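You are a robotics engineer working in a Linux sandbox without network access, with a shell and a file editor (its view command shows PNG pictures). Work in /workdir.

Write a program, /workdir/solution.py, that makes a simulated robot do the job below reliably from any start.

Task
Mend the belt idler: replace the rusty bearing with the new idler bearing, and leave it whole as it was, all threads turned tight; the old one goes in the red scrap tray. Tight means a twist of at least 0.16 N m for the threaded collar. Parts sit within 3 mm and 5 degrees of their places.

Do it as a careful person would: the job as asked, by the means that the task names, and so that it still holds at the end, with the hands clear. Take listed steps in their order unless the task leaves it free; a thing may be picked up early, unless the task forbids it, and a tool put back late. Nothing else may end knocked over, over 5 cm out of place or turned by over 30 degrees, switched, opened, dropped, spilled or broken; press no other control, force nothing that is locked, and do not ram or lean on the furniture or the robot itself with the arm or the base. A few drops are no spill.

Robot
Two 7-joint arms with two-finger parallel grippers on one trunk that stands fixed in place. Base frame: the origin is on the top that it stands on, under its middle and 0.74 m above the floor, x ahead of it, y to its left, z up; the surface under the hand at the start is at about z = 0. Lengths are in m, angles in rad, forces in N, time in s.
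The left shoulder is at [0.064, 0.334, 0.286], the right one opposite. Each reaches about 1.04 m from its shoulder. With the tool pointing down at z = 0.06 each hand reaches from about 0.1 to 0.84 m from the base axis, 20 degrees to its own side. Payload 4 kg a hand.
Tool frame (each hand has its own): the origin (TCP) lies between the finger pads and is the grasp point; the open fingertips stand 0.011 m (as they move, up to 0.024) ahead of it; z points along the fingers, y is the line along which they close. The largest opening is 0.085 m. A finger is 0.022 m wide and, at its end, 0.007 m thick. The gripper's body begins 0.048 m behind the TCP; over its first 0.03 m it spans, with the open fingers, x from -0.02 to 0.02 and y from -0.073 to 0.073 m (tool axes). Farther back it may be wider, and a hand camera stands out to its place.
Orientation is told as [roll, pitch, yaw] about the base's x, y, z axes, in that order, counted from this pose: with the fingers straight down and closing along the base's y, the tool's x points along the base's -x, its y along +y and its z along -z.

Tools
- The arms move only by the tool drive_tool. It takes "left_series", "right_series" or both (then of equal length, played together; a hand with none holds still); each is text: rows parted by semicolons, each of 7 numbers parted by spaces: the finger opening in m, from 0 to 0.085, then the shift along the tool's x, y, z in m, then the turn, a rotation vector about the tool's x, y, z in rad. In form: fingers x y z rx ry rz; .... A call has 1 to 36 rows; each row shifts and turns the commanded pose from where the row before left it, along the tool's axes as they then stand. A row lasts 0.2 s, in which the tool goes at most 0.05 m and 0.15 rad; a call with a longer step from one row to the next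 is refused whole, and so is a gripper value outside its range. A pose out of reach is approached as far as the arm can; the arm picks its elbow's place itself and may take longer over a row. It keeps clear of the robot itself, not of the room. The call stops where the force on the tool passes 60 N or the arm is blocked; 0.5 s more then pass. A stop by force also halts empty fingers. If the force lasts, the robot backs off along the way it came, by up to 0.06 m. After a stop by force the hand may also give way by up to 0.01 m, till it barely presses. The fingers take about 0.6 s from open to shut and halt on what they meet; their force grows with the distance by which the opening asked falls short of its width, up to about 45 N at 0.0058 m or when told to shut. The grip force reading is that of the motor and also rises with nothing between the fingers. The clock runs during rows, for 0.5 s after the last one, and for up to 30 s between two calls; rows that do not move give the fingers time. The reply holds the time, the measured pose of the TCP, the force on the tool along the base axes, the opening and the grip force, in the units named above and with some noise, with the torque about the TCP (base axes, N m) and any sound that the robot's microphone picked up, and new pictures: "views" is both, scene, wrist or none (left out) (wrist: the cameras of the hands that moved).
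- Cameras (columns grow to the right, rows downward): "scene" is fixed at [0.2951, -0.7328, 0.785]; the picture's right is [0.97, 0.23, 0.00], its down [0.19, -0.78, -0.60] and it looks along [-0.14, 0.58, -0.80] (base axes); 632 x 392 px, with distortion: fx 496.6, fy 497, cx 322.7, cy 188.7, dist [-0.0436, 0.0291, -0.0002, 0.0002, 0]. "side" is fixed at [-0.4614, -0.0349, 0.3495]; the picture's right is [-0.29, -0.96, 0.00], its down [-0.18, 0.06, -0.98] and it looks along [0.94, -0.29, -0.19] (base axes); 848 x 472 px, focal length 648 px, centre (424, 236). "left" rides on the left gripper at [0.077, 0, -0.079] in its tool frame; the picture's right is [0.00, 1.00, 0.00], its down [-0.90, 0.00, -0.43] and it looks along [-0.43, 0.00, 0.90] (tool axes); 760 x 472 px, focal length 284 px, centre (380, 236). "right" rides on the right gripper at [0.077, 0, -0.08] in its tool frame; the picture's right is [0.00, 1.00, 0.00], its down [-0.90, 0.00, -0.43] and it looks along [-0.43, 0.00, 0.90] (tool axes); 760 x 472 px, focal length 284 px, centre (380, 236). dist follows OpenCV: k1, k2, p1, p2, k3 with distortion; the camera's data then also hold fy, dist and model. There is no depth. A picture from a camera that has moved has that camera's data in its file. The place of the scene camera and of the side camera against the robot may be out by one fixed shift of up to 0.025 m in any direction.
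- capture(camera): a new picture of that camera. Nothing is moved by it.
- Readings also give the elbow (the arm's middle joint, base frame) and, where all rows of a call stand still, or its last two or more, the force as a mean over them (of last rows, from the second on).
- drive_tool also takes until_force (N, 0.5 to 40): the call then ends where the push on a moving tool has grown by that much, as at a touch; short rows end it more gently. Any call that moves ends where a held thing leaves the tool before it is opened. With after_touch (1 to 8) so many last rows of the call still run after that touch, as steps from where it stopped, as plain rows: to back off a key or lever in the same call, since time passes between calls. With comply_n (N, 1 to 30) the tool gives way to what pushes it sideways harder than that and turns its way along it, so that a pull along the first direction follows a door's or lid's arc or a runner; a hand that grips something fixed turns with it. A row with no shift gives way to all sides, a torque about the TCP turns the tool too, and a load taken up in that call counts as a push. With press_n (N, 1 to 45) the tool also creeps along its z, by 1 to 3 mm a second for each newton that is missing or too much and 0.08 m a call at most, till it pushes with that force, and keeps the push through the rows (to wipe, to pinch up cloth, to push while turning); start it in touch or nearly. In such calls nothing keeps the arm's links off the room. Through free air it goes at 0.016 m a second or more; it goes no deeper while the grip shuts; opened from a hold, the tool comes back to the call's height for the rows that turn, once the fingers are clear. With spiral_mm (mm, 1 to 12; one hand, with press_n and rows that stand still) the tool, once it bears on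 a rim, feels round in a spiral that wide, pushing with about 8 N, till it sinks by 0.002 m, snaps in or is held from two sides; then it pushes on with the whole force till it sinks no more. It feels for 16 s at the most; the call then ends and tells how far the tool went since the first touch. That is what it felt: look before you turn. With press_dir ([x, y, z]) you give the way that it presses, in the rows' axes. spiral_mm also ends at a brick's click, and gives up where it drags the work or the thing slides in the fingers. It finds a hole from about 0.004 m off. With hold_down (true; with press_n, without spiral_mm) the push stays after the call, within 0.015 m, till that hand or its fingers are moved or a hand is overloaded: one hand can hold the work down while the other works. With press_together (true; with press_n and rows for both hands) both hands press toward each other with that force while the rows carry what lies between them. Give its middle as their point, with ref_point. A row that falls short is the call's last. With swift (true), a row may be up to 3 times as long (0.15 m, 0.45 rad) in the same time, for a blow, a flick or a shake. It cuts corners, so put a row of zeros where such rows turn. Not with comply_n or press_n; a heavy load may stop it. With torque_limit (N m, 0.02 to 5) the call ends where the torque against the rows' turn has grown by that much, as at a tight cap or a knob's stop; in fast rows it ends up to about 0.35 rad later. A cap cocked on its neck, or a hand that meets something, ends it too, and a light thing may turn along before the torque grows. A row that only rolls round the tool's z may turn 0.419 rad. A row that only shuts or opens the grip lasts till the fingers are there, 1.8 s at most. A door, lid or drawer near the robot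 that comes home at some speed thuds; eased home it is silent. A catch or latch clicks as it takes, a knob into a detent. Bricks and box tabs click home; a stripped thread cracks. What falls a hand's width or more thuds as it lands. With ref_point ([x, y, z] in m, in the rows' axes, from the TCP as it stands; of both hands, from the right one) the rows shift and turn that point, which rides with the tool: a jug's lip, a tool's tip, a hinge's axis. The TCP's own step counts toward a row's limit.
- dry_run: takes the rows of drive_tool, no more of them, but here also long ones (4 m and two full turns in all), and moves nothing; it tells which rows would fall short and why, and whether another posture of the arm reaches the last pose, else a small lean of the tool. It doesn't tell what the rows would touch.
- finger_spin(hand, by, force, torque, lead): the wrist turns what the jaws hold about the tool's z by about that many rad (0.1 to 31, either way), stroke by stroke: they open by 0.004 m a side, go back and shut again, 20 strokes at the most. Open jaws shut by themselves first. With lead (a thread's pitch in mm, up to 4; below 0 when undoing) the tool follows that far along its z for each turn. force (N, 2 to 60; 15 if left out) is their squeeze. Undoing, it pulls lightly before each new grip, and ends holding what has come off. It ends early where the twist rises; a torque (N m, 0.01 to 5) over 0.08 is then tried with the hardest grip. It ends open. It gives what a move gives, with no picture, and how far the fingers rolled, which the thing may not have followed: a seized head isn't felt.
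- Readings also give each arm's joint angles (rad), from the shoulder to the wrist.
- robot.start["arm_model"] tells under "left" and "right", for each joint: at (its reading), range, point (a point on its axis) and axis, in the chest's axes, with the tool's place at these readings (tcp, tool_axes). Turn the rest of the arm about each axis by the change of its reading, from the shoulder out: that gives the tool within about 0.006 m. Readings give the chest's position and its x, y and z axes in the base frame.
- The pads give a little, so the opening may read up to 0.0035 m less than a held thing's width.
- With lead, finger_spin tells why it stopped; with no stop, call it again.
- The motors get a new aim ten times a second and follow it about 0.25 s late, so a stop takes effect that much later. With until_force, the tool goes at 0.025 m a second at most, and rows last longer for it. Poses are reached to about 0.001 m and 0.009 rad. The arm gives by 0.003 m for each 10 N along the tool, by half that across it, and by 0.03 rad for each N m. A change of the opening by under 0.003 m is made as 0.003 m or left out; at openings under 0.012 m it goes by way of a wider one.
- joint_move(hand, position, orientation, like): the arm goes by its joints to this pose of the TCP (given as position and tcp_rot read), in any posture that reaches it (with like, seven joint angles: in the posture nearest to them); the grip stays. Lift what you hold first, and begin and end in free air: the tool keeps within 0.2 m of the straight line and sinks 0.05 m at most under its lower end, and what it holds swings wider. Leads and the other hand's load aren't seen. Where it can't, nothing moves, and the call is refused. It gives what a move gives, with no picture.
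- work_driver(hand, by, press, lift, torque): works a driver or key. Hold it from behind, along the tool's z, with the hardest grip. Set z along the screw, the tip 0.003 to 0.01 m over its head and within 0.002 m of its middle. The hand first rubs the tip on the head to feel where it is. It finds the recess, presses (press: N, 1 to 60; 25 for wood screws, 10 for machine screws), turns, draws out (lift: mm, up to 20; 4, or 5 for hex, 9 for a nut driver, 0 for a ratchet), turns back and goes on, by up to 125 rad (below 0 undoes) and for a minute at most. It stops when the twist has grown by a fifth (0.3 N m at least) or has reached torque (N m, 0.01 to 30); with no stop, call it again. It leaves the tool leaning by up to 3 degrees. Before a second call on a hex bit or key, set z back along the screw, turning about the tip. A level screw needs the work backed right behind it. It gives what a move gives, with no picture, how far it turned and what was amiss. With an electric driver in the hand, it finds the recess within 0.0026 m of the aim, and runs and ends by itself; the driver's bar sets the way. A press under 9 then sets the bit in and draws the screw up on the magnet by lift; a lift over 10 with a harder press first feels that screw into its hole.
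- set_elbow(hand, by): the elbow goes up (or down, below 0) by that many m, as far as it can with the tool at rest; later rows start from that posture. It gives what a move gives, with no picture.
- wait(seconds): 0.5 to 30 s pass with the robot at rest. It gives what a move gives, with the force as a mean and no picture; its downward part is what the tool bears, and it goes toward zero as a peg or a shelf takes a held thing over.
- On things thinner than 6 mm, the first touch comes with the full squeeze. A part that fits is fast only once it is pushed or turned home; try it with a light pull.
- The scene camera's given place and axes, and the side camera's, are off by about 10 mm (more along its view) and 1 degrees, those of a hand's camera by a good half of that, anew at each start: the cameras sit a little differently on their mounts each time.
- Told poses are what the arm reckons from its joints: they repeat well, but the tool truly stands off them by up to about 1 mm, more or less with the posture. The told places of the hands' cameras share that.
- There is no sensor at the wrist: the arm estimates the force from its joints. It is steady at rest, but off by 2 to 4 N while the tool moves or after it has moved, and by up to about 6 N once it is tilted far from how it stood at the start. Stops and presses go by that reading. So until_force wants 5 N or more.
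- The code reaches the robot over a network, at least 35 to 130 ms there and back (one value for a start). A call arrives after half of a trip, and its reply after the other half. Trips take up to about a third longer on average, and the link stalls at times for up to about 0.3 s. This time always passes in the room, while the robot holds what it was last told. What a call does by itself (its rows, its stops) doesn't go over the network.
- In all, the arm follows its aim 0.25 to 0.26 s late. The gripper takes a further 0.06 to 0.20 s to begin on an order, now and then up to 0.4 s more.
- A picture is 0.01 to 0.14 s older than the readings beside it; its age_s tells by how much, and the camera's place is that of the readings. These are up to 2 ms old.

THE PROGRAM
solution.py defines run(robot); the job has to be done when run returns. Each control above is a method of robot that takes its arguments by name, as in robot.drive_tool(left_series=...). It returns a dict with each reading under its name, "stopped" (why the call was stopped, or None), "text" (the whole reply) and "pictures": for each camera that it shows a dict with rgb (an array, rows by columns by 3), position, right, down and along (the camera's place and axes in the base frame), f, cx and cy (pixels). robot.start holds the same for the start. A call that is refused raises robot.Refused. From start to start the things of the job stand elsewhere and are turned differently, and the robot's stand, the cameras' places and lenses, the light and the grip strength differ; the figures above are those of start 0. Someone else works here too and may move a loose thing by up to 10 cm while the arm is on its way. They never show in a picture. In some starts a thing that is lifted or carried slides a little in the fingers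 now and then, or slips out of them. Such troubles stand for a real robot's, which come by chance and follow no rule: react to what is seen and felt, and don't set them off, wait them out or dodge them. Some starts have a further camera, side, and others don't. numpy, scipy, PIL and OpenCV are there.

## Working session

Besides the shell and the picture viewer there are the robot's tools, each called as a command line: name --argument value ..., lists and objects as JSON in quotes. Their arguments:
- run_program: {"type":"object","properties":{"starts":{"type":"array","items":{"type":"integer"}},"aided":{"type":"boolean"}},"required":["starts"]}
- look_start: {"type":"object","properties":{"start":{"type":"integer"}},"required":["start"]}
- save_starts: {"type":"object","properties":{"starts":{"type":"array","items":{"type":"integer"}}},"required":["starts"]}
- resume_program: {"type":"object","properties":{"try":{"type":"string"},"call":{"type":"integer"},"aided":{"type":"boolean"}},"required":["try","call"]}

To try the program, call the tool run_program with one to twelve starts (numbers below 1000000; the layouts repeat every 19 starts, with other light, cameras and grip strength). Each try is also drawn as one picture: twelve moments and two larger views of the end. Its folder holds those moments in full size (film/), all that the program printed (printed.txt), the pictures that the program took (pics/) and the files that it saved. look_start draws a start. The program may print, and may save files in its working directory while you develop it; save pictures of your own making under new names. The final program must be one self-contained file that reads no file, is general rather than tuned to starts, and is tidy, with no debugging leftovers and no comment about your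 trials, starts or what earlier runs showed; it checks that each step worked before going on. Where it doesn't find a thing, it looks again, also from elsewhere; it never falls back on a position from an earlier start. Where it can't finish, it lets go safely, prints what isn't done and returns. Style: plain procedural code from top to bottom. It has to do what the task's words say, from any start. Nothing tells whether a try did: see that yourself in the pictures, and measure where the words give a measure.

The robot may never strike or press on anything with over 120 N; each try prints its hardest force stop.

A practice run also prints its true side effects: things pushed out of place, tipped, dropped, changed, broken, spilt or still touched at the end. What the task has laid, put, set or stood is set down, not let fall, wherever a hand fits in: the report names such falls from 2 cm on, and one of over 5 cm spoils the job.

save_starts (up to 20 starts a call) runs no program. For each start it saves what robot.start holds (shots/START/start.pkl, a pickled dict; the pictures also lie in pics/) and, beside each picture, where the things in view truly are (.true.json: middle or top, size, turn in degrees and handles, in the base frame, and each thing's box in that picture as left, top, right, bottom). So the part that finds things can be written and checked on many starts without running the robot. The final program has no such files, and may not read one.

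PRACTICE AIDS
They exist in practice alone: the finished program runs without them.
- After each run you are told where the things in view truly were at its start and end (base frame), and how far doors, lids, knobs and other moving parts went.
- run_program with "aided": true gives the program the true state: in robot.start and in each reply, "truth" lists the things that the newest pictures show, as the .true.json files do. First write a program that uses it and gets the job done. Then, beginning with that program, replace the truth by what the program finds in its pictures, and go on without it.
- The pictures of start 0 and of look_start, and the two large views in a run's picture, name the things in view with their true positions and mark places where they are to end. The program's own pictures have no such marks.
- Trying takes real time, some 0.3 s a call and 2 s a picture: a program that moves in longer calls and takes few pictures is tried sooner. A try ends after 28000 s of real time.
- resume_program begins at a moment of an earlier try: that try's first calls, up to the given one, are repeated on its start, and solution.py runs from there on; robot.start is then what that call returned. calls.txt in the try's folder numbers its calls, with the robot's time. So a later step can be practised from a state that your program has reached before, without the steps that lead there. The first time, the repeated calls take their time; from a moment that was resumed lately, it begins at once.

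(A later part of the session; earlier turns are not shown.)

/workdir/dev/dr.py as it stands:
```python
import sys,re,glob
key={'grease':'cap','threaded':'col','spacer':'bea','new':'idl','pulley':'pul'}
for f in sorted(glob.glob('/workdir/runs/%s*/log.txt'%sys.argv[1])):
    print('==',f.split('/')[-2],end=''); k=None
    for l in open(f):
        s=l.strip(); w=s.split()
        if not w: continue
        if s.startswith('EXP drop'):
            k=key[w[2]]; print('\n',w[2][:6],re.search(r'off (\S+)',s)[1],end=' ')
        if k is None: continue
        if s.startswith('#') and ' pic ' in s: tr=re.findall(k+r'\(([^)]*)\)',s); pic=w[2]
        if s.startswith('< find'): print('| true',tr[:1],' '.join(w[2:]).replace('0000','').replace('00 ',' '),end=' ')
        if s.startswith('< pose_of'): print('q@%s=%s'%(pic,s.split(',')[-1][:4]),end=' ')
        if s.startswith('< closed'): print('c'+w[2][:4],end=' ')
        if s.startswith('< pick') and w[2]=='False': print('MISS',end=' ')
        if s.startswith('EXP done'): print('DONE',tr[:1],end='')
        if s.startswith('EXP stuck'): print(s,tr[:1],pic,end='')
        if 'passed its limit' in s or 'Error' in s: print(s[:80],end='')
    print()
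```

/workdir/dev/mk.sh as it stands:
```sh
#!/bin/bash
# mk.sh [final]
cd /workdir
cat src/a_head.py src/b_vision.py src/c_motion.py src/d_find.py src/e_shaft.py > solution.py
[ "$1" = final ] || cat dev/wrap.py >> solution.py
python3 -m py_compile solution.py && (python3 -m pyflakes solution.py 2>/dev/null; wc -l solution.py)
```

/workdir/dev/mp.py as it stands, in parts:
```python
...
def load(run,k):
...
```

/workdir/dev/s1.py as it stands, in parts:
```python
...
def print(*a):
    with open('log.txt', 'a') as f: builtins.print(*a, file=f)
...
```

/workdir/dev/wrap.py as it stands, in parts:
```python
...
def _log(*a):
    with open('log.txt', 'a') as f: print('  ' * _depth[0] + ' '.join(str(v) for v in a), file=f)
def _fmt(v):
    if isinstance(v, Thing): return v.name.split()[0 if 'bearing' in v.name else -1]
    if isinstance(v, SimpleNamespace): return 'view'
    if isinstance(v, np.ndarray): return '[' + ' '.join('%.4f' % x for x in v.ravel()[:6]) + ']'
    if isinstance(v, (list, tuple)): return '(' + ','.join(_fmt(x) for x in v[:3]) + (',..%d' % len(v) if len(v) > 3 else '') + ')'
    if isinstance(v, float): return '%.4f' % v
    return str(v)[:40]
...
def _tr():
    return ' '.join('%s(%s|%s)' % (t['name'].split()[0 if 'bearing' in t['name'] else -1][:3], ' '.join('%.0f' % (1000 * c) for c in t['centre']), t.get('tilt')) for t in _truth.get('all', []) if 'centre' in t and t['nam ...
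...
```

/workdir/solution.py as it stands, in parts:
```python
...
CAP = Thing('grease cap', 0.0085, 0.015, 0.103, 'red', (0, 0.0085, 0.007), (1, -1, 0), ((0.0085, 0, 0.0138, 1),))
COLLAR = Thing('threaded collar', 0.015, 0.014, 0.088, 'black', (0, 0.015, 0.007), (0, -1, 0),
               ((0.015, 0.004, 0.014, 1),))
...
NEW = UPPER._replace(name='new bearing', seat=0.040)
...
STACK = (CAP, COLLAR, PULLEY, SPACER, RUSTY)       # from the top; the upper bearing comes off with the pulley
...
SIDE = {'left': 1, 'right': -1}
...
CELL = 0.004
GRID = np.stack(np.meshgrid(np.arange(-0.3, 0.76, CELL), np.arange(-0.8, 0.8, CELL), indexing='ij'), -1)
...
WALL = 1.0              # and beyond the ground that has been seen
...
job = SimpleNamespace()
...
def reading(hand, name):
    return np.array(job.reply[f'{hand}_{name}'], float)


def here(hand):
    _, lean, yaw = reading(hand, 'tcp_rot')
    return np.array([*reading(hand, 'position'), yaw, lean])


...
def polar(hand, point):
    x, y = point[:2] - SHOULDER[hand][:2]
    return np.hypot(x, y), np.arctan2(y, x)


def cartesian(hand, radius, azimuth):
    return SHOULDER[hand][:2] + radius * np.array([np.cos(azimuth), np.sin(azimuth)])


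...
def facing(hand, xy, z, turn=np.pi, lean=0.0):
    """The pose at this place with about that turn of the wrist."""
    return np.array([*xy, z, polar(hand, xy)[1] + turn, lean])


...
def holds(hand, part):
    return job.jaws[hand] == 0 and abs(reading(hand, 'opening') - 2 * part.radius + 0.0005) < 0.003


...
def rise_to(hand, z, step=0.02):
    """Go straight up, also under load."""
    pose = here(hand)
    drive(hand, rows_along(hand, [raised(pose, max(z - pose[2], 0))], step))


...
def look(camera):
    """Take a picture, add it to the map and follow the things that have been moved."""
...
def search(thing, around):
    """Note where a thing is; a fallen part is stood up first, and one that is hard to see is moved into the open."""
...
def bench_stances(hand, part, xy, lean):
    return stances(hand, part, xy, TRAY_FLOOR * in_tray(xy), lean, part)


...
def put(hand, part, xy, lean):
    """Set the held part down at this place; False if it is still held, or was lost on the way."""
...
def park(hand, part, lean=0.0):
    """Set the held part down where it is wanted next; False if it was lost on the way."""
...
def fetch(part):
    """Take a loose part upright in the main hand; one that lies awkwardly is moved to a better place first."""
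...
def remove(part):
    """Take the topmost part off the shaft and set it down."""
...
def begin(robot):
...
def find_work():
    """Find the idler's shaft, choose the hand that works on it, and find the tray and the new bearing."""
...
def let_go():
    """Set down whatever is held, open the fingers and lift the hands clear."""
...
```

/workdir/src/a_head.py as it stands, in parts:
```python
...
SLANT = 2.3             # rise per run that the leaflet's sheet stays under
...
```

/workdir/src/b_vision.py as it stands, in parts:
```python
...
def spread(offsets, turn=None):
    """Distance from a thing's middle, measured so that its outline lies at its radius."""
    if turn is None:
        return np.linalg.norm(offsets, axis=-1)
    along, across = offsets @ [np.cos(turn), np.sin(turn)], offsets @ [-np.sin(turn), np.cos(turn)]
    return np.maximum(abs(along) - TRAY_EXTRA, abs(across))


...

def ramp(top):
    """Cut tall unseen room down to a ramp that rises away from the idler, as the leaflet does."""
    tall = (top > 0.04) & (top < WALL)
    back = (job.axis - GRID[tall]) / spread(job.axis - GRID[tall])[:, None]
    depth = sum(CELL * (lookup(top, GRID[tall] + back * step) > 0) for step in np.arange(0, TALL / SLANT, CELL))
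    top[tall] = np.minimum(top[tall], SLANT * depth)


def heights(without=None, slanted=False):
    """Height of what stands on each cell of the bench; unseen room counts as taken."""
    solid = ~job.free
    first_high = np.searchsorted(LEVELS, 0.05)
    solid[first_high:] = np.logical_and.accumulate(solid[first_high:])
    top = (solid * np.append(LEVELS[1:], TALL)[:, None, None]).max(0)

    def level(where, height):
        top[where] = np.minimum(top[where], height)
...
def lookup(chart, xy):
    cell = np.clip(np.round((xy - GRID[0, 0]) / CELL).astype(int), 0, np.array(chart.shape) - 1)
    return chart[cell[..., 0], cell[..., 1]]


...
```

```bash
cd /workdir; python3 - <<'EOF'
p='src/b_vision.py'; s=open(p).read()
a=s.index('def ramp'); b=s.index('def heights')
new='''def ramp(top):
    """Cut tall unseen room down to a ramp that rises away from the idler, as the leaflet does."""
    tall = (top > 0.04) & (top < WALL)
    back = (job.axis - GRID[tall]) / spread(job.axis - GRID[tall])[:, None]
    depth = sum(CELL * (lookup(top, GRID[tall] + back * step) > 0) for step in np.arange(0.012, 0.14, CELL))
    top[tall] = np.minimum(top[tall], SLANT * depth)


'''
open(p,'w').write(s[:a]+new+s[b:])
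EOF
python3 dev/t21.py | cut -c1-140 | awk -F'|' '{print $1 $3}'
cat > dev/x24.py <<'EOF'

def _run(robot):
    global heights
    begin(robot); find_work()
    for part in STACK[:2]: remove(part)
    T=[t for p in _saved for t in p['truth'] or [] if t['name']=='leaflet'][0]
    c=np.array(T['centre'][:2]); a=np.radians(T['yaw']); u=np.array([np.cos(a),np.sin(a)]); n=np.array([-u[1],u[0]])
    if n@(c-job.axis)<0: n=-n
    hand=job.main; rng=np.random.default_rng(int(1e6*abs(job.axis[0]))%1000); plain=heights
    for k in range(6):
        part=(NEW,COLLAR,CAP)[k%3]; lean=(1.0,0.35)[(k+1)%4==0]
        try:
            fetch(part)
            heights=lambda without=None,slanted=True: plain(without,True)
            ok=False
            for j in range(40):
                xy=c+u*rng.uniform(-0.17,0.17)-n*(0.0965+max(part.radius,0.014)+rng.uniform(0.004,0.012)+0.0005*j)
                if not holds(hand,part): break
                if bench_stances(hand,part,xy,lean) and put(hand,part,xy,lean): ok=True; break
            heights=plain
            if not ok:
                _log('EXP could not place')
                if not (holds(hand,part) and park(hand,part)): search(part,here(hand)[:2])
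                continue
            del job.at[part]
            look(hand); _log('EXP drop',part.name,'off %.3f'%(-(xy-c)@n-0.0965),_tr())
            search(part,xy)
            fetch(part)
            if not park(hand,part): search(part,here(hand)[:2])
            look(hand); _log('EXP done',part.name,_fmt(job.at[part]),_tr())
        except Stuck as e:
            heights=plain; _log('EXP stuck',e); break
    let_go()
EOF
dev/mk.sh; cat dev/x24.py >> solution.py; python3 -m py_compile solution.py; awk 'length>120' src/*.py
```

```text
 0 axis s   75 d -203  short  10 at s   31 d   5, spare  13
 1 axis s    9 d -214  short -15 at s   89 d 134, spare  52
 2 axis s    9 d -191  short 169 at s  205 d 131, spare  53
 3 axis s  -74 d -236  short -15 at s -158 d 134, spare  62
 4 axis s -142 d -180  short  15 at s -169 d   8, spare  19
 5 axis s  -12 d -115  short 214 at s -208 d 134, spare  27
 6 axis s   32 d -227  short -12 at s  -60 d   3, spare  53
 7 axis s   -5 d -179  short  13 at s  -35 d  11, spare  15
 8 axis s   86 d -206  short -13 at s  178 d   3, spare  60
 9 axis s   -7 d -229  short -13 at s  116 d   8, spare  56
10 axis s  -85 d -221  short  -1 at s  210 d  60, spare  54
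11 axis s   83 d -170  short   8 at s   95 d   4, spare  18
12 axis s  -34 d -232  short -11 at s -210 d  55, spare  66
13 axis s    1 d -218  short -15 at s   96 d   2, spare  55
14 axis s   12 d -183  short  16 at s   39 d   8, spare   9
15 axis s -130 d -123  short 210 at s -208 d 132, spare  31
16 axis s   66 d -226  short -15 at s  152 d 134, spare  62
17 axis s  -15 d -223  short  -7 at s  117 d   1, spare  54
18 axis s  143 d -144  short 193 at s  207 d 133, spare  59
1210 solution.py
```

run_program --starts '[127,125,116,100]' --aided true

```text
start 127: the program ran to its end; ended at 1021 s after 774 calls; force stops 0; side effects: none; picture: runs/039_start127/film.png
truly, at the start (base frame, m): idler bearing middle [0.212, 0.03, 0.008], turned 80.0 degrees; idler pulley middle [0.18, 0.06, 0.064], turned -90.0 degrees; idler bearing middle [0.18, 0.06, 0.08], turned -90.0 degrees; threaded collar middle [0.18, 0.06, 0.095], turned -90.0 degrees; grease cap middle [0.18, 0.06, 0.111], turned -90.0 degrees; red scrap tray top [0.305, -0.131, 0.004], turned 100.0 degrees; leaflet middle [0.494, 0.049, 0.133], turned -92.0 degrees; scrap tray middle [0.305, -0.131, 0.014], turned 100.0 degrees
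truly, at the end (base frame, m): idler bearing middle [0.272, 0.02, 0.008], turned 141.0 degrees; idler pulley middle [0.18, 0.06, 0.064], turned -90.0 degrees; idler bearing middle [0.18, 0.06, 0.081], turned -90.0 degrees; threaded collar middle [0.208, -0.016, 0.007], turned -157.0 degrees; grease cap middle [0.285, 0.108, 0.008], turned 63.0 degrees; red scrap tray top [0.305, -0.131, 0.004], turned 100.0 degrees; leaflet middle [0.496, 0.049, 0.133], turned -92.0 degrees; scrap tray middle [0.305, -0.131, 0.014], turned 100.0 degrees

start 125: the program ran to its end; ended at 1520 s after 1400 calls; force stops 0; side effects: none; picture: runs/039_start125/film.png
truly, at the start (base frame, m): idler bearing middle [0.306, -0.261, 0.008], turned 138.0 degrees; idler pulley middle [0.226, -0.255, 0.064], turned -45.0 degrees; idler bearing middle [0.226, -0.255, 0.08], turned -45.0 degrees; threaded collar middle [0.226, -0.255, 0.095], turned -45.0 degrees; grease cap middle [0.226, -0.255, 0.111], turned -45.0 degrees; rusty bearing middle [0.226, -0.255, 0.048], turned -45.0 degrees; red scrap tray top [0.365, -0.424, 0.004], turned 24.0 degrees; leaflet middle [0.397, -0.033, 0.133], turned -55.0 degrees; scrap tray middle [0.365, -0.424, 0.014], turned 24.0 degrees
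truly, at the end (base frame, m): idler bearing middle [0.324, -0.244, 0.008], turned -55.0 degrees; idler pulley middle [0.226, -0.255, 0.064], turned -45.0 degrees; idler bearing middle [0.226, -0.255, 0.08], turned -45.0 degrees; threaded collar middle [0.28, -0.169, 0.007], turned 9.0 degrees; grease cap middle [0.288, -0.308, 0.008], turned -64.0 degrees; rusty bearing middle [0.226, -0.255, 0.048], turned -45.0 degrees; red scrap tray top [0.366, -0.424, 0.004], turned 24.0 degrees; scrap tray middle [0.366, -0.424, 0.014], turned 24.0 degrees; leaflet middle [0.396, -0.044, 0.133], turned -54.0 degrees

start 116: the program ran to its end; ended at 590 s after 629 calls; force stops 0; side effects: none; picture: runs/039_start116/film.png
truly, at the start (base frame, m): idler bearing middle [0.185, 0.092, 0.008], turned -72.0 degrees; idler pulley middle [0.18, 0.16, 0.064], turned -90.0 degrees; idler bearing middle [0.18, 0.16, 0.08], turned -90.0 degrees; threaded collar middle [0.18, 0.16, 0.095], turned -90.0 degrees; grease cap middle [0.18, 0.16, 0.111], turned -90.0 degrees; rusty bearing middle [0.18, 0.16, 0.048], turned -90.0 degrees; red scrap tray top [0.163, -0.078, 0.004], turned 110.0 degrees; leaflet middle [0.462, 0.213, 0.133], turned -81.0 degrees; scrap tray middle [0.163, -0.078, 0.014], turned 110.0 degrees
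truly, at the end (base frame, m): idler bearing middle [0.188, 0.072, 0.008], turned -20.0 degrees; idler pulley middle [0.18, 0.16, 0.064], turned -90.0 degrees; idler bearing middle [0.18, 0.16, 0.08], turned -90.0 degrees; threaded collar middle [0.269, 0.111, 0.007], turned -17.0 degrees; grease cap middle [0.33, 0.116, 0.008], turned 51.0 degrees; rusty bearing middle [0.18, 0.16, 0.048], turned -90.0 degrees; red scrap tray top [0.163, -0.078, 0.004], turned 110.0 degrees; leaflet middle [0.464, 0.213, 0.133], turned -80.0 degrees; scrap tray middle [0.163, -0.078, 0.014], turned 110.0 degrees

start 100: the program ran to its end; ended at 836 s after 649 calls; force stops 0; side effects: none; picture: runs/039_start100/film.png
truly, at the start (base frame, m): idler bearing middle [0.188, -0.327, 0.008], turned 77.0 degrees; idler pulley middle [0.226, -0.255, 0.064], turned -45.0 degrees; idler bearing middle [0.226, -0.255, 0.08], turned -45.0 degrees; threaded collar middle [0.226, -0.255, 0.095], turned -45.0 degrees; grease cap middle [0.226, -0.255, 0.111], turned -45.0 degrees; red scrap tray top [0.389, -0.488, 0.004], turned -45.0 degrees; leaflet middle [0.349, -0.082, 0.133], turned -32.0 degrees; scrap tray middle [0.389, -0.488, 0.014], turned -45.0 degrees
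truly, at the end (base frame, m): idler bearing middle [0.288, -0.308, 0.008], turned -37.0 degrees; idler pulley middle [0.226, -0.255, 0.064], turned -45.0 degrees; idler bearing middle [0.226, -0.255, 0.08], turned -45.0 degrees; threaded collar middle [0.303, -0.244, 0.007], turned -135.0 degrees; grease cap middle [0.364, -0.276, 0.008], turned 92.0 degrees; red scrap tray top [0.389, -0.488, 0.004], turned -45.0 degrees; leaflet middle [0.342, -0.079, 0.133], turned -30.0 degrees; scrap tray middle [0.389, -0.488, 0.014], turned -45.0 degrees
```

```bash
cd /workdir; R=$(ls runs | tail -1 | cut -c1-3); python3 dev/dr.py $R | sed -e 's/q@[0-9]*=[0-9.-]* //g' | cut -c1-420; grep -c 'EXP could' runs/${R}_*/log.txt
```

```text
== 039_start100
 new 0.036 | true ['159 -102 8|0'] ([0.1586 -0.1020],[0. 0. 1.]) DONE ['276 -313 8|0']
 thread 0.033 | true ['152 -95 7|0'] ([0.1537 -0.0934],[0. 0. 1.]) | true ['305 -226 7|0'] ([0.3049 -0.2258],[0. 0. 1.]) DONE ['304 -228 7|0']
 grease 0.027 | true ['139 -97 9|90'] ([0.1393 -0.0972],[-0.9808 -0.1951 0.]) | true ['105 -119 8|0'] ([0.1044 -0.1183],[0. 0. 1.]) DONE ['344 -284 8|0']
 new 0.029 | true ['222 -154 8|0'] ([0.2220 -0.1532],[0. 0. 1.]) DONE ['288 -308 8|0']
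 thread 0.031 | true ['157 -105 7|0'] ([0.1586 -0.1033],[0. 0. 1.]) DONE ['303 -244 7|0']
 grease 0.023 | true ['142 -97 9|90'] ([0.1419 -0.0969],[-0.8315 -0.5556 0.]) | true ['95 -127 8|0'] ([0.0944 -0.1264],[0. 0. 1.]) DONE ['364 -276 8|0']
== 039_start116
 new 0.028 | true ['368 86 8|0'] ([0.3682 0.0867],[0. 0. 1.]) | true ['188 75 8|0'] ([0.1889 0.0753],[0. 0. 1.]) DONE ['188 72 8|0']
 thread 0.027 | true ['381 31 7|0'] ([0.3822 0.0317],[0. 0. 1.]) | true ['267 118 7|0'] ([0.2678 0.1189],[0. 0. 1.]) DONE ['269 111 7|0']
 grease 0.026 | true ['330 116 8|180'] ([0.3308 0.1170],[0.1951 -0.9808 0.]) EXP stuck the grease cap lies where it cannot be gripped ['330 116 8|180'] 50
== 039_start125
 new 0.024 | true ['286 -78 8|0'] ([0.2856 -0.0782],[0. 0. 1.]) | true ['237 -156 8|0'] ([0.2365 -0.1558],[0. 0. 1.]) DONE ['325 -253 8|0']
 thread 0.023 | true ['237 0 7|0'] ([0.2092 -0.1830],[0.7071 0.7071 -0.]) MISS | true ['237 0 7|0'] ([0.2381 -0.0008],None) | true ['268 -150 7|0'] ([0.2690 -0.1504],[0. 0. 1.]) DONE ['284 -172 7|0']MISS | true ['284 -172 7|0'] ([0.2276 -0.1245],[0. 0. 1.]) 
 new 0.029 | true ['376 -222 8|0'] ([0.3759 -0.2224],[0. 0. 1.]) DONE ['324 -244 8|0']
 thread 0.024 | true ['295 -85 12|37'] ([0.1757 -0.1657],None) MISS | true ['295 -85 12|37'] ([0.2965 -0.0846],[0. 0. 1.]) | true ['291 -163 7|0'] ([0.2921 -0.1627],[0. 0. 1.]) DONE ['280 -169 7|0']
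 grease 0.023 | true ['230 -7 9|90'] ([0.2304 -0.0072],[-0.8315 -0.5556 0.]) | true ['221 -92 8|0'] ([0.2212 -0.0923],[0. 0. 1.]) DONE ['288 -308 8|0']
== 039_start127
 new 0.026 | true ['381 97 8|0'] ([0.3802 0.0995],[0. 0. 1.]) | true ['257 9 8|0'] ([0.2560 0.0099],[0. 0. 1.]) | true ['257 9 8|0'] ([0.2561 0.0099],[0. 0. 1.]) | true ['258 16 8|0'] ([0.2576 0.0171],[0. 0. 1.]) DONE ['258 16 8|0']
 thread 0.027 | true ['389 194 7|0'] ([0.3891 0.1942],[0. 0. 1.]) | true ['194 -31 7|0'] ([0.1953 -0.0303],[0. 0. 1.]) DONE ['197 -24 7|0']
 grease 0.026 | true ['372 112 9|90'] ([0.3719 0.1132],[0.9239 -0.3827 0.]) | true ['288 88 8|0'] ([0.2874 0.0887],[0. 0. 1.]) DONE ['284 100 8|0']| true ['284 100 8|0'] ([0.2576 0.0171],[0. 0. 1.]) 
 new 0.030 | true ['373 121 8|0'] ([0.3717 0.1228],[0. 0. 1.]) | true ['373 121 8|0'] ([0.3719 0.1226],[0. 0. 1.]) | true ['338 50 8|180'] ([0.3364 0.0516],[0. 0. 1.]) | true ['338 50 8|180'] ([0.3369 0.0521],[0. 0. 1.]) DONE ['272 20 8|180']
 thread 0.025 | true ['387 134 7|0'] ([0.3865 0.1347],[0. 0. 1.]) | true ['208 -23 7|0'] ([0.2090 -0.0231],[0. 0. 1.]) DONE ['208 -16 7|0']
 grease 0.023 | true ['353 114 8|180'] ([0.3526 0.1151],[0. 0. -1.]) | true ['292 110 9|90'] ([0.2911 0.1100],[0.1951 -0.9808 0.]) | true ['286 98 8|0'] ([0.2853 0.0990],[0. 0. 1.]) DONE ['285 108 8|0']
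runs/039_start100/log.txt:0
runs/039_start116/log.txt:0
runs/039_start125/log.txt:1
runs/039_start127/log.txt:0
```

```bash
cd /workdir; sed -n '/EXP drop grease/,$p' runs/039_start116/log.txt | cut -c1-150 | awk '/dry:/{n++; if(n>4) next} {print}' | grep -v "set_elbow\|'by'" | head -50; grep -c 'dry:' runs/039_start116/log.txt; echo; grep -n 'EXP drop thr\|pose_of\|collar_top\|< pick\| pic ' runs/039_start125/log.txt | sed -n '/EXP drop thr/,+22p' | cut -c1-90 | head -24
```

```text
EXP drop grease cap off 0.026 idl(188 72 8|0) pul(180 160 64|0) idl(180 160 80|0) col(269 111 7|0) cap(330 116 8|180) rus(180 160 48|0) tra(163 -78 14
> search cap [0.3525 0.1242]
  > find cap [0.3525 0.1242]
    #360 r t494 353.4 124.6 310.8 y-2.13 l-0.00 w5.9 F 0 0 -3 T0.10 o85.2/0    
    #362 r t496 352.8 123.9 310.0 y-2.13 l-0.00 w6.2 F -1 0 -2 T0.11 o85.2/0    
    #363 pic 47 idl(188 72 8|0) pul(180 160 64|0) idl(180 160 80|0) col(269 111 7|0) cap(330 116 8|180) rus(180 160 48|0) tra(163 -78 14|0)
    #365 r t502 329.8 117.0 71.7 y1.83 l-0.00 w3.6 F 1 1 1 T0.13 o85.2/0    
    #367 r t505 330.3 115.4 71.4 y1.82 l0.00 w3.8 F -0 0 -0 T0.09 o85.2/0    
    #368 pic 48 idl(188 72 8|0) pul(180 160 64|0) idl(180 160 80|0) col(269 111 7|0) cap(330 116 8|180) rus(180 160 48|0) tra(163 -78 14|0)
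    #370 r t510 329.7 115.9 72.0 y-2.88 l-0.00 w4.9 F 1 -1 -2 T-0.09 o85.2/0    
    #372 r t513 330.1 115.5 72.3 y-2.88 l-0.00 w5.3 F 0 -0 -0 T-0.03 o85.2/0    
    #373 pic 49 idl(188 72 8|0) pul(180 160 64|0) idl(180 160 80|0) col(269 111 7|0) cap(330 116 8|180) rus(180 160 48|0) tra(163 -78 14|0)
    #375 r t519 329.2 115.7 71.3 y-1.34 l-0.00 w6.1 F 2 -1 1 T-0.05 o85.2/0    
    #377 r t521 329.9 115.1 72.3 y-1.32 l0.01 w6.2 F -0 -1 0 T0.05 o85.2/0    
    #378 pic 50 idl(188 72 8|0) pul(180 160 64|0) idl(180 160 80|0) col(269 111 7|0) cap(330 116 8|180) rus(180 160 48|0) tra(163 -78 14|0)
    #379 dry: right hand would fall short: row 1, 2, 3, 4, 5, 6, 7, 8, 9 (row 1: joint 6, 7 at its end (1 is at the shoulder); short by 0.013 m 
    #381 dry: right hand would fall short: row 1, 2, 3, 4, 5, 6, 7, 8, 9 (row 1: joint 6, 7 at its end (1 is at the shoulder); short by 0.013 m 
    #382 dry: right hand would fall short: row 1, 2, 3, 4, 5, 6, 7, 8, 9 (row 1: joint 6, 7 at its end (1 is at the shoulder); short by 0.013 m 
    #383 dry: right hand would fall short: row 1, 2, 3, 4, 5, 6, 7, 8, 9 (row 1: joint 6, 7 at its end (1 is at the shoulder); short by 0.029 m 
    > pose_of cap (view,view,view) [0.3298 0.1155]
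    < pose_of ([0.3308 0.1170],[0.1951 -0.9808 0.0000],0.6196773) 
  < find ([0.3308 0.1170],[0.1951 -0.9808 0.0000]) 
  > shift_out cap [0.3308 0.1170] [0.1951 -0.9808 0.0000]
    > make_way right
    < make_way None 
EXP stuck the grease cap lies where it cannot be gripped
> let_go
  #628 l t587 297.9 447.7 359.3 y-2.69 l0.00 w3.3 F 2 0 0 T0.03 o32.8/0    
  #629 r t590 328.7 115.0 248.8 y-1.32 l0.01 w6.2 F 1 -1 -1 T0.07 o85.2/0    
< let_go None 
real 531.2309477329254 clock 590.0
222

270:EXP drop threaded collar off 0.023 idl(325 -253 8|0) pul(226 -255 64|0) idl(226 -255 8
276:    #207 pic 25 idl(325 -253 8|0) pul(226 -255 64|0) idl(226 -255 80|0) col(237 0 7|0)
290:    #224 pic 26 idl(325 -253 8|0) pul(226 -255 64|0) idl(226 -255 80|0) col(237 0 7|0)
294:    #229 pic 27 idl(325 -253 8|0) pul(226 -255 64|0) idl(226 -255 80|0) col(237 0 7|0)
334:    #270 pic 28 idl(325 -253 8|0) pul(226 -255 64|0) idl(226 -255 80|0) col(237 0 7|0)
363:    #302 pic 29 idl(325 -253 8|0) pul(226 -255 64|0) idl(226 -255 80|0) col(237 0 7|0)
386:    #327 pic 30 idl(325 -253 8|0) pul(226 -255 64|0) idl(226 -255 80|0) col(237 0 7|0)
390:    #332 pic 31 idl(325 -253 8|0) pul(226 -255 64|0) idl(226 -255 80|0) col(237 0 7|0)
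430:    #373 pic 32 idl(325 -253 8|0) pul(226 -255 64|0) idl(226 -255 80|0) col(237 0 7|0)
434:    #378 pic 33 idl(325 -253 8|0) pul(226 -255 64|0) idl(226 -255 80|0) col(237 0 7|0)
438:    #383 pic 34 idl(325 -253 8|0) pul(226 -255 64|0) idl(226 -255 80|0) col(237 0 7|0)
460:    #408 pic 35 idl(325 -253 8|0) pul(226 -255 64|0) idl(226 -255 80|0) col(237 0 7|0)
477:    #427 pic 36 idl(325 -253 8|0) pul(226 -255 64|0) idl(226 -255 80|0) col(237 0 7|0)
480:    #431 pic 37 idl(325 -253 8|0) pul(226 -255 64|0) idl(226 -255 80|0) col(237 0 7|0)
484:    #436 pic 38 idl(325 -253 8|0) pul(226 -255 64|0) idl(226 -255 80|0) col(237 0 7|0)
487:    #440 pic 39 idl(325 -253 8|0) pul(226 -255 64|0) idl(226 -255 80|0) col(237 0 7|0)
490:    #444 pic 40 idl(325 -253 8|0) pul(226 -255 64|0) idl(226 -255 80|0) col(237 0 7|0)
493:    #448 pic 41 idl(325 -253 8|0) pul(226 -255 64|0) idl(226 -255 80|0) col(237 0 7|0)
497:    #453 pic 42 idl(325 -253 8|0) pul(226 -255 64|0) idl(226 -255 80|0) col(237 0 7|0)
501:    #458 pic 43 idl(325 -253 8|0) pul(226 -255 64|0) idl(226 -255 80|0) col(237 0 7|0)
502:    > pose_of collar (view,view,view,..4) [0.2082 -0.1825]
503:    < pose_of ([0.2092 -0.1830],[0.7071 0.7071 -0.0000],0.5237643) 
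525:    < pick False 
1257:EXP drop threaded collar off 0.024 idl(324 -244 8|0) pul(226 -255 64|0) idl(226 -255 
```

```bash
cd /workdir; grep -B14 'EXP drop grease' runs/039_start116/log.txt | cut -c1-130; echo; grep -B12 -m1 'EXP drop thr' runs/039_start125/log.txt | cut -c1-130;  sed -n '271,282p' runs/039_start125/log.txt | cut -c1-170; python3 - <<'EOF'
import pickle,numpy as np
s=pickle.load(open('/workdir/shots/2/start.pkl','rb'))
for h in ('left','right'):
    m=s['arm_model'][h]; J=m['joints'] if isinstance(m,dict) and 'joints' in m else m
    print(h,[(j['at'],j['range']) for j in J] if isinstance(J,list) else J)
EOF
grep -l joint_move dev/*.py dev/src_*/* | head
```

```text
  #349 pic 44 idl(188 72 8|0) pul(180 160 64|0) idl(180 160 80|0) col(269 111 7|0) cap(318 352 60|57) rus(180 160 48|0) tra(163 -7
< put False idl(188 72 8|0) pul(180 160 64|0) idl(180 160 80|0) col(269 111 7|0) cap(318 352 60|57) rus(180 160 48|0) tra(163 -78 
> put right cap [0.3525 0.1242] 1.0000
  > hover right cap [0.3525 0.1242] 1.0000 cap
    #351 r t481 339.0 119.0 68.4 y-2.82 l1.00 w3.3 F -1 -2 -4 T0.33 o16.8/45    
    #352 r t482 338.8 119.9 68.3 y-2.82 l1.00 w3.3 F 0 -2 -3 T0.41 o16.8/45 {'hand': 'right', 'by': 0.2}   
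    #353 r t483 339.7 119.3 68.1 y-2.81 l1.00 w3.3 F 1 -2 -3 T0.39 o16.8/44    
  < hover [0.3397 0.1197 0.0288 3.4754 1.0000] 
  #354 pic 45 idl(188 72 8|0) pul(180 160 64|0) idl(180 160 80|0) col(269 111 7|0) cap(354 124 59|57) rus(180 160 48|0) tra(163 -7
  #355 r t486 339.5 119.6 22.2 y-2.81 l1.00 w3.2 F -1 -1 1 T0.40 o16.8/45 {'until_force': 8}   
  #356 r t487 339.5 119.3 21.7 y-2.81 l1.00 w3.2 F -1 -3 0 T0.45 o32.8/0    
  #357 r t489 338.9 119.4 68.5 y-2.81 l1.00 w3.3 F -1 -3 -2 T0.59 o32.8/0    
< put True idl(188 72 8|0) pul(180 160 64|0) idl(180 160 80|0) col(269 111 7|0) cap(330 116 8|180) rus(180 160 48|0) tra(163 -78 1
#358 pic 46 idl(188 72 8|0) pul(180 160 64|0) idl(180 160 80|0) col(269 111 7|0) cap(330 116 8|180) rus(180 160 48|0) tra(163 -78 
EXP drop grease cap off 0.026 idl(188 72 8|0) pul(180 160 64|0) idl(180 160 80|0) col(269 111 7|0) cap(330 116 8|180) rus(180 160 

> put left collar [0.2322 -0.0065] 1.0000
  > hover left collar [0.2322 -0.0065] 1.0000 collar
    #195 l t294 222.2 -14.8 67.8 y-2.45 l1.00 w2.7 F 2 -1 -0 T0.22 o29.1/37    
    #196 l t295 222.1 -14.9 68.0 y-2.45 l1.00 w2.7 F 2 -1 -0 T0.22 o29.1/37 {'hand': 'left', 'by': 0.2}   
    #197 l t296 222.1 -14.9 68.0 y-2.45 l1.00 w2.7 F 2 -1 -0 T0.22 o29.1/37    
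  < hover [0.2216 -0.0151 0.0288 3.8295 1.0000] 
  #198 pic 23 idl(325 -253 8|0) pul(226 -255 64|0) idl(226 -255 80|0) col(234 -5 58|57) cap(275 -311 8|0) rus(226 -255 48|0) tra(3
  #199 l t299 221.1 -14.9 23.8 y-2.46 l1.00 w2.7 F 1 0 7 T0.28 o29.1/37 {'until_force': 8}   
  #200 l t301 221.1 -14.8 23.7 y-2.46 l1.00 w2.7 F 2 -0 1 T0.28 o46.5/0    
  #201 l t302 221.4 -15.0 66.6 y-2.46 l0.99 w2.7 F 4 -1 0 T0.48 o46.5/0    
< put True idl(325 -253 8|0) pul(226 -255 64|0) idl(226 -255 80|0) col(237 0 7|0) cap(275 -311 8|0) rus(226 -255 48|0) tra(365 -42
#202 pic 24 idl(325 -253 8|0) pul(226 -255 64|0) idl(226 -255 80|0) col(237 0 7|0) cap(275 -311 8|0) rus(226 -255 48|0) tra(365 -4
EXP drop threaded collar off 0.023 idl(325 -253 8|0) pul(226 -255 64|0) idl(226 -255 80|0) col(237 0 7|0) cap(275 -311 8|0) rus(22
> search collar [0.2322 -0.0065]
  > find collar [0.2322 -0.0065]
    #204 l t307 230.6 -6.9 310.6 y2.02 l-0.00 w0.3 F 0 -2 -2 T-0.21 o85.1/0    
    #205 l t308 230.9 -7.0 310.1 y2.03 l-0.00 w0.2 F -0 -1 0 T-0.24 o85.1/0 {'hand': 'left', 'by': 0.2}   
    #206 l t309 232.6 -6.4 310.1 y2.03 l-0.00 w0.2 F -0 -0 -1 T-0.09 o85.1/0    
    #207 pic 25 idl(325 -253 8|0) pul(226 -255 64|0) idl(226 -255 80|0) col(237 0 7|0) cap(275 -311 8|0) rus(226 -255 48|0) tra(365 -424 14|0)
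    #208 dry: left hand would fall short: row 6, 7, 8, 9, 10, 11, 12 (row 6: joint 6, 7 at its end (1 is at the shoulder); short by 0.001 m and 
    #209 l t311 232.3 -6.4 310.3 y2.03 l0.00 w0.1 F 0 -0 -2 T0.01 o85.1/0 {'hand': 'left', 'by': 0.2}   
    #210 dry: left hand would fall short: row 6, 7, 8, 9, 10, 11, 12 (row 6: joint 6, 7 at its end (1 is at the shoulder); short by 0.001 m and 
    #211 dry: left hand would fall short: row 7, 8, 9, 10, 11, 12 (row 7: joint 6, 7 at its end (1 is at the shoulder); short by 0.005 m and 0.1
    #212 dry: left hand would fall short: row 5, 6, 7, 8, 9, 10, 11, 12 (row 5: joint 6, 7 at its end (1 is at the shoulder); short by 0.007 m a
    #213 dry: left hand would fall short: row 8, 9, 10, 11, 12 (row 8: joint 6, 7 at its end (1 is at the shoulder); short by 0.023 m and 0.14 r
left {'at': [-0.13509, 0.27122, 0.44663, 1.51861, -0.11851, 1.37811, -2.55167], 'range': [[-3.05433, 3.05433], [-2.19911, 2.19911], [-3.05433, 3.05433], [0.03491, 2.53073], [-3.05433, 3.05433], [-2.04204, 2.04204], [-3.05433, 3.05433]], 'point': [[0.06, 0.33, -0.1283], [0.0593, 0.3353, 0.0], [0.1143, 0.3492, 0.2027], [0.1735, 0.3515, 0.4047], [0.3469, 0.46, 0.3641], [0.4334, 0.5177, 0.3438], [0.4336, 0.5176, 0.1764]], 'axis': [[0.0, 0.0, -1.0], [-0.1348, 0.9909, 0.0], [0.2655, 0.0361, 0.9634], [-0.5339, 0.8376, 0.1157], [0.8155, 0.5462, -0.1912], [-0.5565, 0.8308, -0.0002], [0.0005, 0.0, -1.0]], 'slides': [False, False, False, False, False, False, False], 'tcp': [0.4337, 0.5176, 0.0343], 'tool_axes': [[-1.0, -0.0002, -0.0005], [-0.0002, 1.0, 0.0], [0.0005, 0.0, -1.0]]}
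right {'at': [0.8491, 0.39392, 0.00524, 1.15838, -0.00244, 1.5879, 2.29738], 'range': [[-3.05433, 3.05433], [-2.19911, 2.19911], [-3.05433, 3.05433], [0.03491, 2.53073], [-3.05433, 3.05433], [-2.04204, 2.04204], [-3.05433, 3.05433]], 'point': [[0.06, -0.33, -0.1283], [0.064, -0.3336, 0.0], [0.1222, -0.2771, 0.1943], [0.1708, -0.2123, 0.3885], [0.3044, -0.0523, 0.3924], [0.3747, 0.027, 0.3943], [0.3746, 0.0273, 0.2268]], 'axis': [[0.0, 0.0, 1.0], [-0.7507, 0.6607, 0.0], [-0.2536, -0.2882, -0.9234], [-0.7474, 0.6643, -0.002], [-0.6642, -0.7473, -0.0183], [-0.7475, 0.6643, 0.0004], [-0.0005, -0.0011, 1.0]], 'slides': [False, False, False, False, False, False, False], 'tcp': [0.3747, 0.0275, 0.0848], 'tool_axes': [[-1.0, 0.0001, -0.0005], [0.0, 1.0, 0.0011], [0.0005, 0.0011, -1.0]]}
```

```bash
cd /workdir; cat > dev/t24.py <<'EOF'
import glob,re,sys,numpy as np
SH={'l':np.array([64,334]),'r':np.array([64,-334])}
wrap=lambda a:(a+np.pi)%(2*np.pi)-np.pi
for f in sorted(glob.glob('/workdir/runs/%s*/log.txt'%sys.argv[1])):
    out=[]; cur=None
    for l in open(f):
        m=re.match(r'\s*#\d+ ([lr]) t\d+ (\S+) (\S+) (\S+) y(\S+) l(\S+) w(\S+)',l)
        if not m: continue
        h=m[1]; x,y,z,yaw,lean,w=map(float,m.groups()[1:]); d=np.array([x,y])-SH[h]; turn=(yaw-np.arctan2(d[1],d[0]))%(2*np.pi)
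        if lean>0.9: cur=(h,np.hypot(*d),turn)
        elif cur and h==cur[0] and abs(lean)<0.05:
            out.append('%s r%.0f t%.1f%s'%(*cur,' FLIP' if abs(wrap(turn-w))>1.8 else '')); cur=None
    if out: print(f.split('/')[-2],'; '.join(out))
EOF
python3 dev/t24.py '0[23]'
```

```text
023_start40 r r449 t3.8 FLIP; r r395 t4.5 FLIP; r r572 t3.6 FLIP; r r467 t5.4 FLIP; r r450 t3.8 FLIP
023_start41 r r415 t4.1 FLIP; r r464 t3.8; r r454 t3.8; r r468 t5.4; r r559 t3.6
023_start42 l r409 t2.4; l r411 t4.7; l r664 t3.4; l r338 t5.9; l r522 t3.6
023_start46 r r325 t4.5; r r419 t1.1; r r350 t4.1; r r411 t3.8; r r466 t0.9
023_start50 l r447 t1.3; l r528 t4.3; l r477 t5.0; l r596 t4.0; l r436 t5.4
023_start55 r r405 t4.1; r r439 t0.9; r r280 t4.3; r r570 t1.8; r r487 t3.8 FLIP
024_start41 r r462 t1.5; r r466 t1.3; r r599 t3.6; r r462 t1.5; r r525 t3.8
024_start50 l r482 t4.5; l r482 t4.5 FLIP; l r483 t4.5 FLIP; l r482 t4.5 FLIP; l r539 t4.3 FLIP; l r464 t5.2 FLIP
024_start55 r r467 t3.8
025_start40 r r429 t4.5; r r437 t4.3; r r466 t0.9
025_start41 r r452 t4.3; r r391 t4.1 FLIP
025_start50 l r470 t4.5; l r469 t4.5; l r527 t4.3
025_start52 l r591 t3.4; l r588 t3.4
025_start55 r r392 t4.1 FLIP; r r392 t4.1 FLIP; r r393 t4.1 FLIP
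025_start57 l r453 t4.7
037_start109 l r494 t3.6; l r494 t3.6
037_start111 r r492 t4.1
037_start116 r r478 t3.6; r r479 t3.6; r r478 t3.6
039_start100 l r451 t5.0; l r445 t5.0; l r438 t4.7; l r461 t5.2; l r450 t4.8; l r443 t5.2; l r462 t5.2
039_start116 r r498 t2.4; r r462 t2.4 FLIP; r r530 t2.4 FLIP
039_start125 l r467 t4.7; l r383 t5.0 FLIP; l r478 t4.7 FLIP; l r379 t4.7; l r453 t4.8 FLIP
039_start127 r r534 t1.8; r r588 t2.7; r r535 t2.0; r r476 t3.8; r r558 t2.0; r r536 t2.0; r r483 t3.8; r r483 t3.8
```

```bash
cd /workdir; python3 - <<'EOF'
import glob,re,numpy as np
SH={'l':np.array([64,334]),'r':np.array([64,-334])}
wrap=lambda a:(a+np.pi)%(2*np.pi)-np.pi
for f in sorted(glob.glob('/workdir/runs/02[0-26-8]*/log.txt')):
    tipped=False; n=0; first=None
    for l in open(f):
        m=re.match(r'\s*#(\d+) ([lr]) t\d+ (\S+) (\S+) (\S+) y(\S+) l(\S+) w(\S+)',l)
        if not m: continue
        h=m[2]; x,y,z,yaw,lean,w=map(float,m.groups()[2:]); d=np.array([x,y])-SH[h]; turn=(yaw-np.arctan2(d[1],d[0]))%(2*np.pi)
        tipped|=lean>0.9
        if not tipped and abs(wrap(turn-w))>1.8: n+=1; first=first or l.strip()[:70]
    if n: print(f.split('/')[-2],n,first)
EOF
cat > dev/x25.py <<'EOF'


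def run(robot):
    job.robot, job.reply = robot, robot.start
    job.jaws = {hand: 0.085 for hand in SIDE}
    hand = min(SIDE, key=lambda h: here(h)[2])
    q = lambda: np.round(reading(hand, 'joint angles'), 2)
    print(hand, np.round(here(hand), 3), q())
    rise_to(hand, 0.36); print(np.round(here(hand), 3), q())
    for radius in (polar(hand, here(hand))[0], 0.45, 0.35, 0.6):
        pose = facing(hand, cartesian(hand, radius, polar(hand, here(hand))[1]), 0.36)
        try:
            t = job.reply['clock']
            job.reply = robot.joint_move(hand=hand, position=pose[:3].tolist(), orientation=[0, 0, wrap(pose[3])], like=[*q()[:2], 0, q()[3], 0, 1.5, 0])
            print(radius, 'ok', np.round(here(hand), 3), q(), job.reply['clock'] - t, job.reply['text'][:150]); break
        except robot.Refused as e:
            print(radius, str(e)[:300])
EOF
dev/mk.sh final; cat dev/x25.py >> solution.py
```

```text
022_start47 2 #212 r t357 91.4 -51.3 29.3 y-0.53 l0.35 w6.2 F 1 -1 1 T-0.04 o51.6/0 
1149 solution.py
```

resume_program --try "039_start125" --call 207 --aided true

```text
start 125: the program ran to its end; ended at 324 s after 2 calls; force stops 0; side effects: none; picture: runs/040_start125/film.png
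truly, at the start (base frame, m): idler bearing middle [0.306, -0.261, 0.008], turned 138.0 degrees; idler pulley middle [0.226, -0.255, 0.064], turned -45.0 degrees; idler bearing middle [0.226, -0.255, 0.08], turned -45.0 degrees; threaded collar middle [0.226, -0.255, 0.095], turned -45.0 degrees; grease cap middle [0.226, -0.255, 0.111], turned -45.0 degrees; rusty bearing middle [0.226, -0.255, 0.048], turned -45.0 degrees; red scrap tray top [0.365, -0.424, 0.004], turned 24.0 degrees; leaflet middle [0.397, -0.033, 0.133], turned -55.0 degrees; scrap tray middle [0.365, -0.424, 0.014], turned 24.0 degrees
truly, at the end (base frame, m): idler bearing middle [0.325, -0.253, 0.008], turned -31.0 degrees; idler pulley middle [0.226, -0.255, 0.064], turned -45.0 degrees; idler bearing middle [0.226, -0.255, 0.08], turned -45.0 degrees; threaded collar middle [0.237, 0.0, 0.007], turned 6.0 degrees; grease cap middle [0.275, -0.311, 0.008], turned -55.0 degrees; rusty bearing middle [0.226, -0.255, 0.048], turned -45.0 degrees; red scrap tray top [0.365, -0.424, 0.004], turned 24.0 degrees; leaflet middle [0.398, -0.033, 0.133], turned -55.0 degrees; scrap tray middle [0.365, -0.424, 0.014], turned 24.0 degrees
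left [ 2.320e-01 -7.000e-03  3.100e-01  2.028e+00 -2.000e-03] [ 0.47  0.26 -0.8   1.63 -2.94 -1.33  2.95]
[ 0.233 -0.006  0.36   2.028  0.005] [ 0.3   0.3  -1.07  1.5  -2.88 -1.5   2.89]
0.3795519595523122 ok [ 0.233 -0.006  0.36   2.03   0.   ] [ 0.75  0.18 -0.41  1.51  0.07  1.47 -0.06] 13.300000000000011 clock: 323.5
left_position: [0.2328, -0.0065, 0.3599]
left_tcp_rot: [0.004, 0.0, 2.03]
left_wrist_force: [-1.0, 0.1, -1.6]
left_wrist_torque: [-0.17,
```

resume_program --try "039_start116" --call 378 --aided true

```text
start 116: the program ran to its end; ended at 538 s after 2 calls; force stops 0; side effects: none; picture: runs/041_start116/film.png
truly, at the start (base frame, m): idler bearing middle [0.185, 0.092, 0.008], turned -72.0 degrees; idler pulley middle [0.18, 0.16, 0.064], turned -90.0 degrees; idler bearing middle [0.18, 0.16, 0.08], turned -90.0 degrees; threaded collar middle [0.18, 0.16, 0.095], turned -90.0 degrees; grease cap middle [0.18, 0.16, 0.111], turned -90.0 degrees; rusty bearing middle [0.18, 0.16, 0.048], turned -90.0 degrees; red scrap tray top [0.163, -0.078, 0.004], turned 110.0 degrees; leaflet middle [0.462, 0.213, 0.133], turned -81.0 degrees; scrap tray middle [0.163, -0.078, 0.014], turned 110.0 degrees
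truly, at the end (base frame, m): idler bearing middle [0.188, 0.072, 0.008], turned -20.0 degrees; idler pulley middle [0.18, 0.16, 0.064], turned -90.0 degrees; idler bearing middle [0.18, 0.16, 0.08], turned -90.0 degrees; threaded collar middle [0.269, 0.111, 0.007], turned -17.0 degrees; grease cap middle [0.33, 0.116, 0.008], turned 51.0 degrees; rusty bearing middle [0.18, 0.16, 0.048], turned -90.0 degrees; red scrap tray top [0.163, -0.078, 0.004], turned 110.0 degrees; leaflet middle [0.464, 0.213, 0.133], turned -80.0 degrees; scrap tray middle [0.163, -0.078, 0.014], turned 110.0 degrees
right [ 0.33   0.116  0.072 -1.318  0.006] [ 0.4   1.29 -1.45  1.53 -1.86 -1.46  3.06]
[ 0.328  0.115  0.254 -1.325  0.007] [ 0.51  1.28 -2.    1.28 -1.75 -2.05  3.06]
0.5210342023322462 ok [ 0.328  0.115  0.36  -2.098  0.003] [ 0.7   0.59 -0.68  1.    0.35  1.66 -0.22] 14.0 clock: 537.9
left_position: [0.298, 0.4474, 0.3596]
left_tcp_rot: [0.003, 0.0, -2.692]
left_wrist_force: [2.7, 0.0, 0.0]
left_wrist_torque: [0.08, 0.5
```

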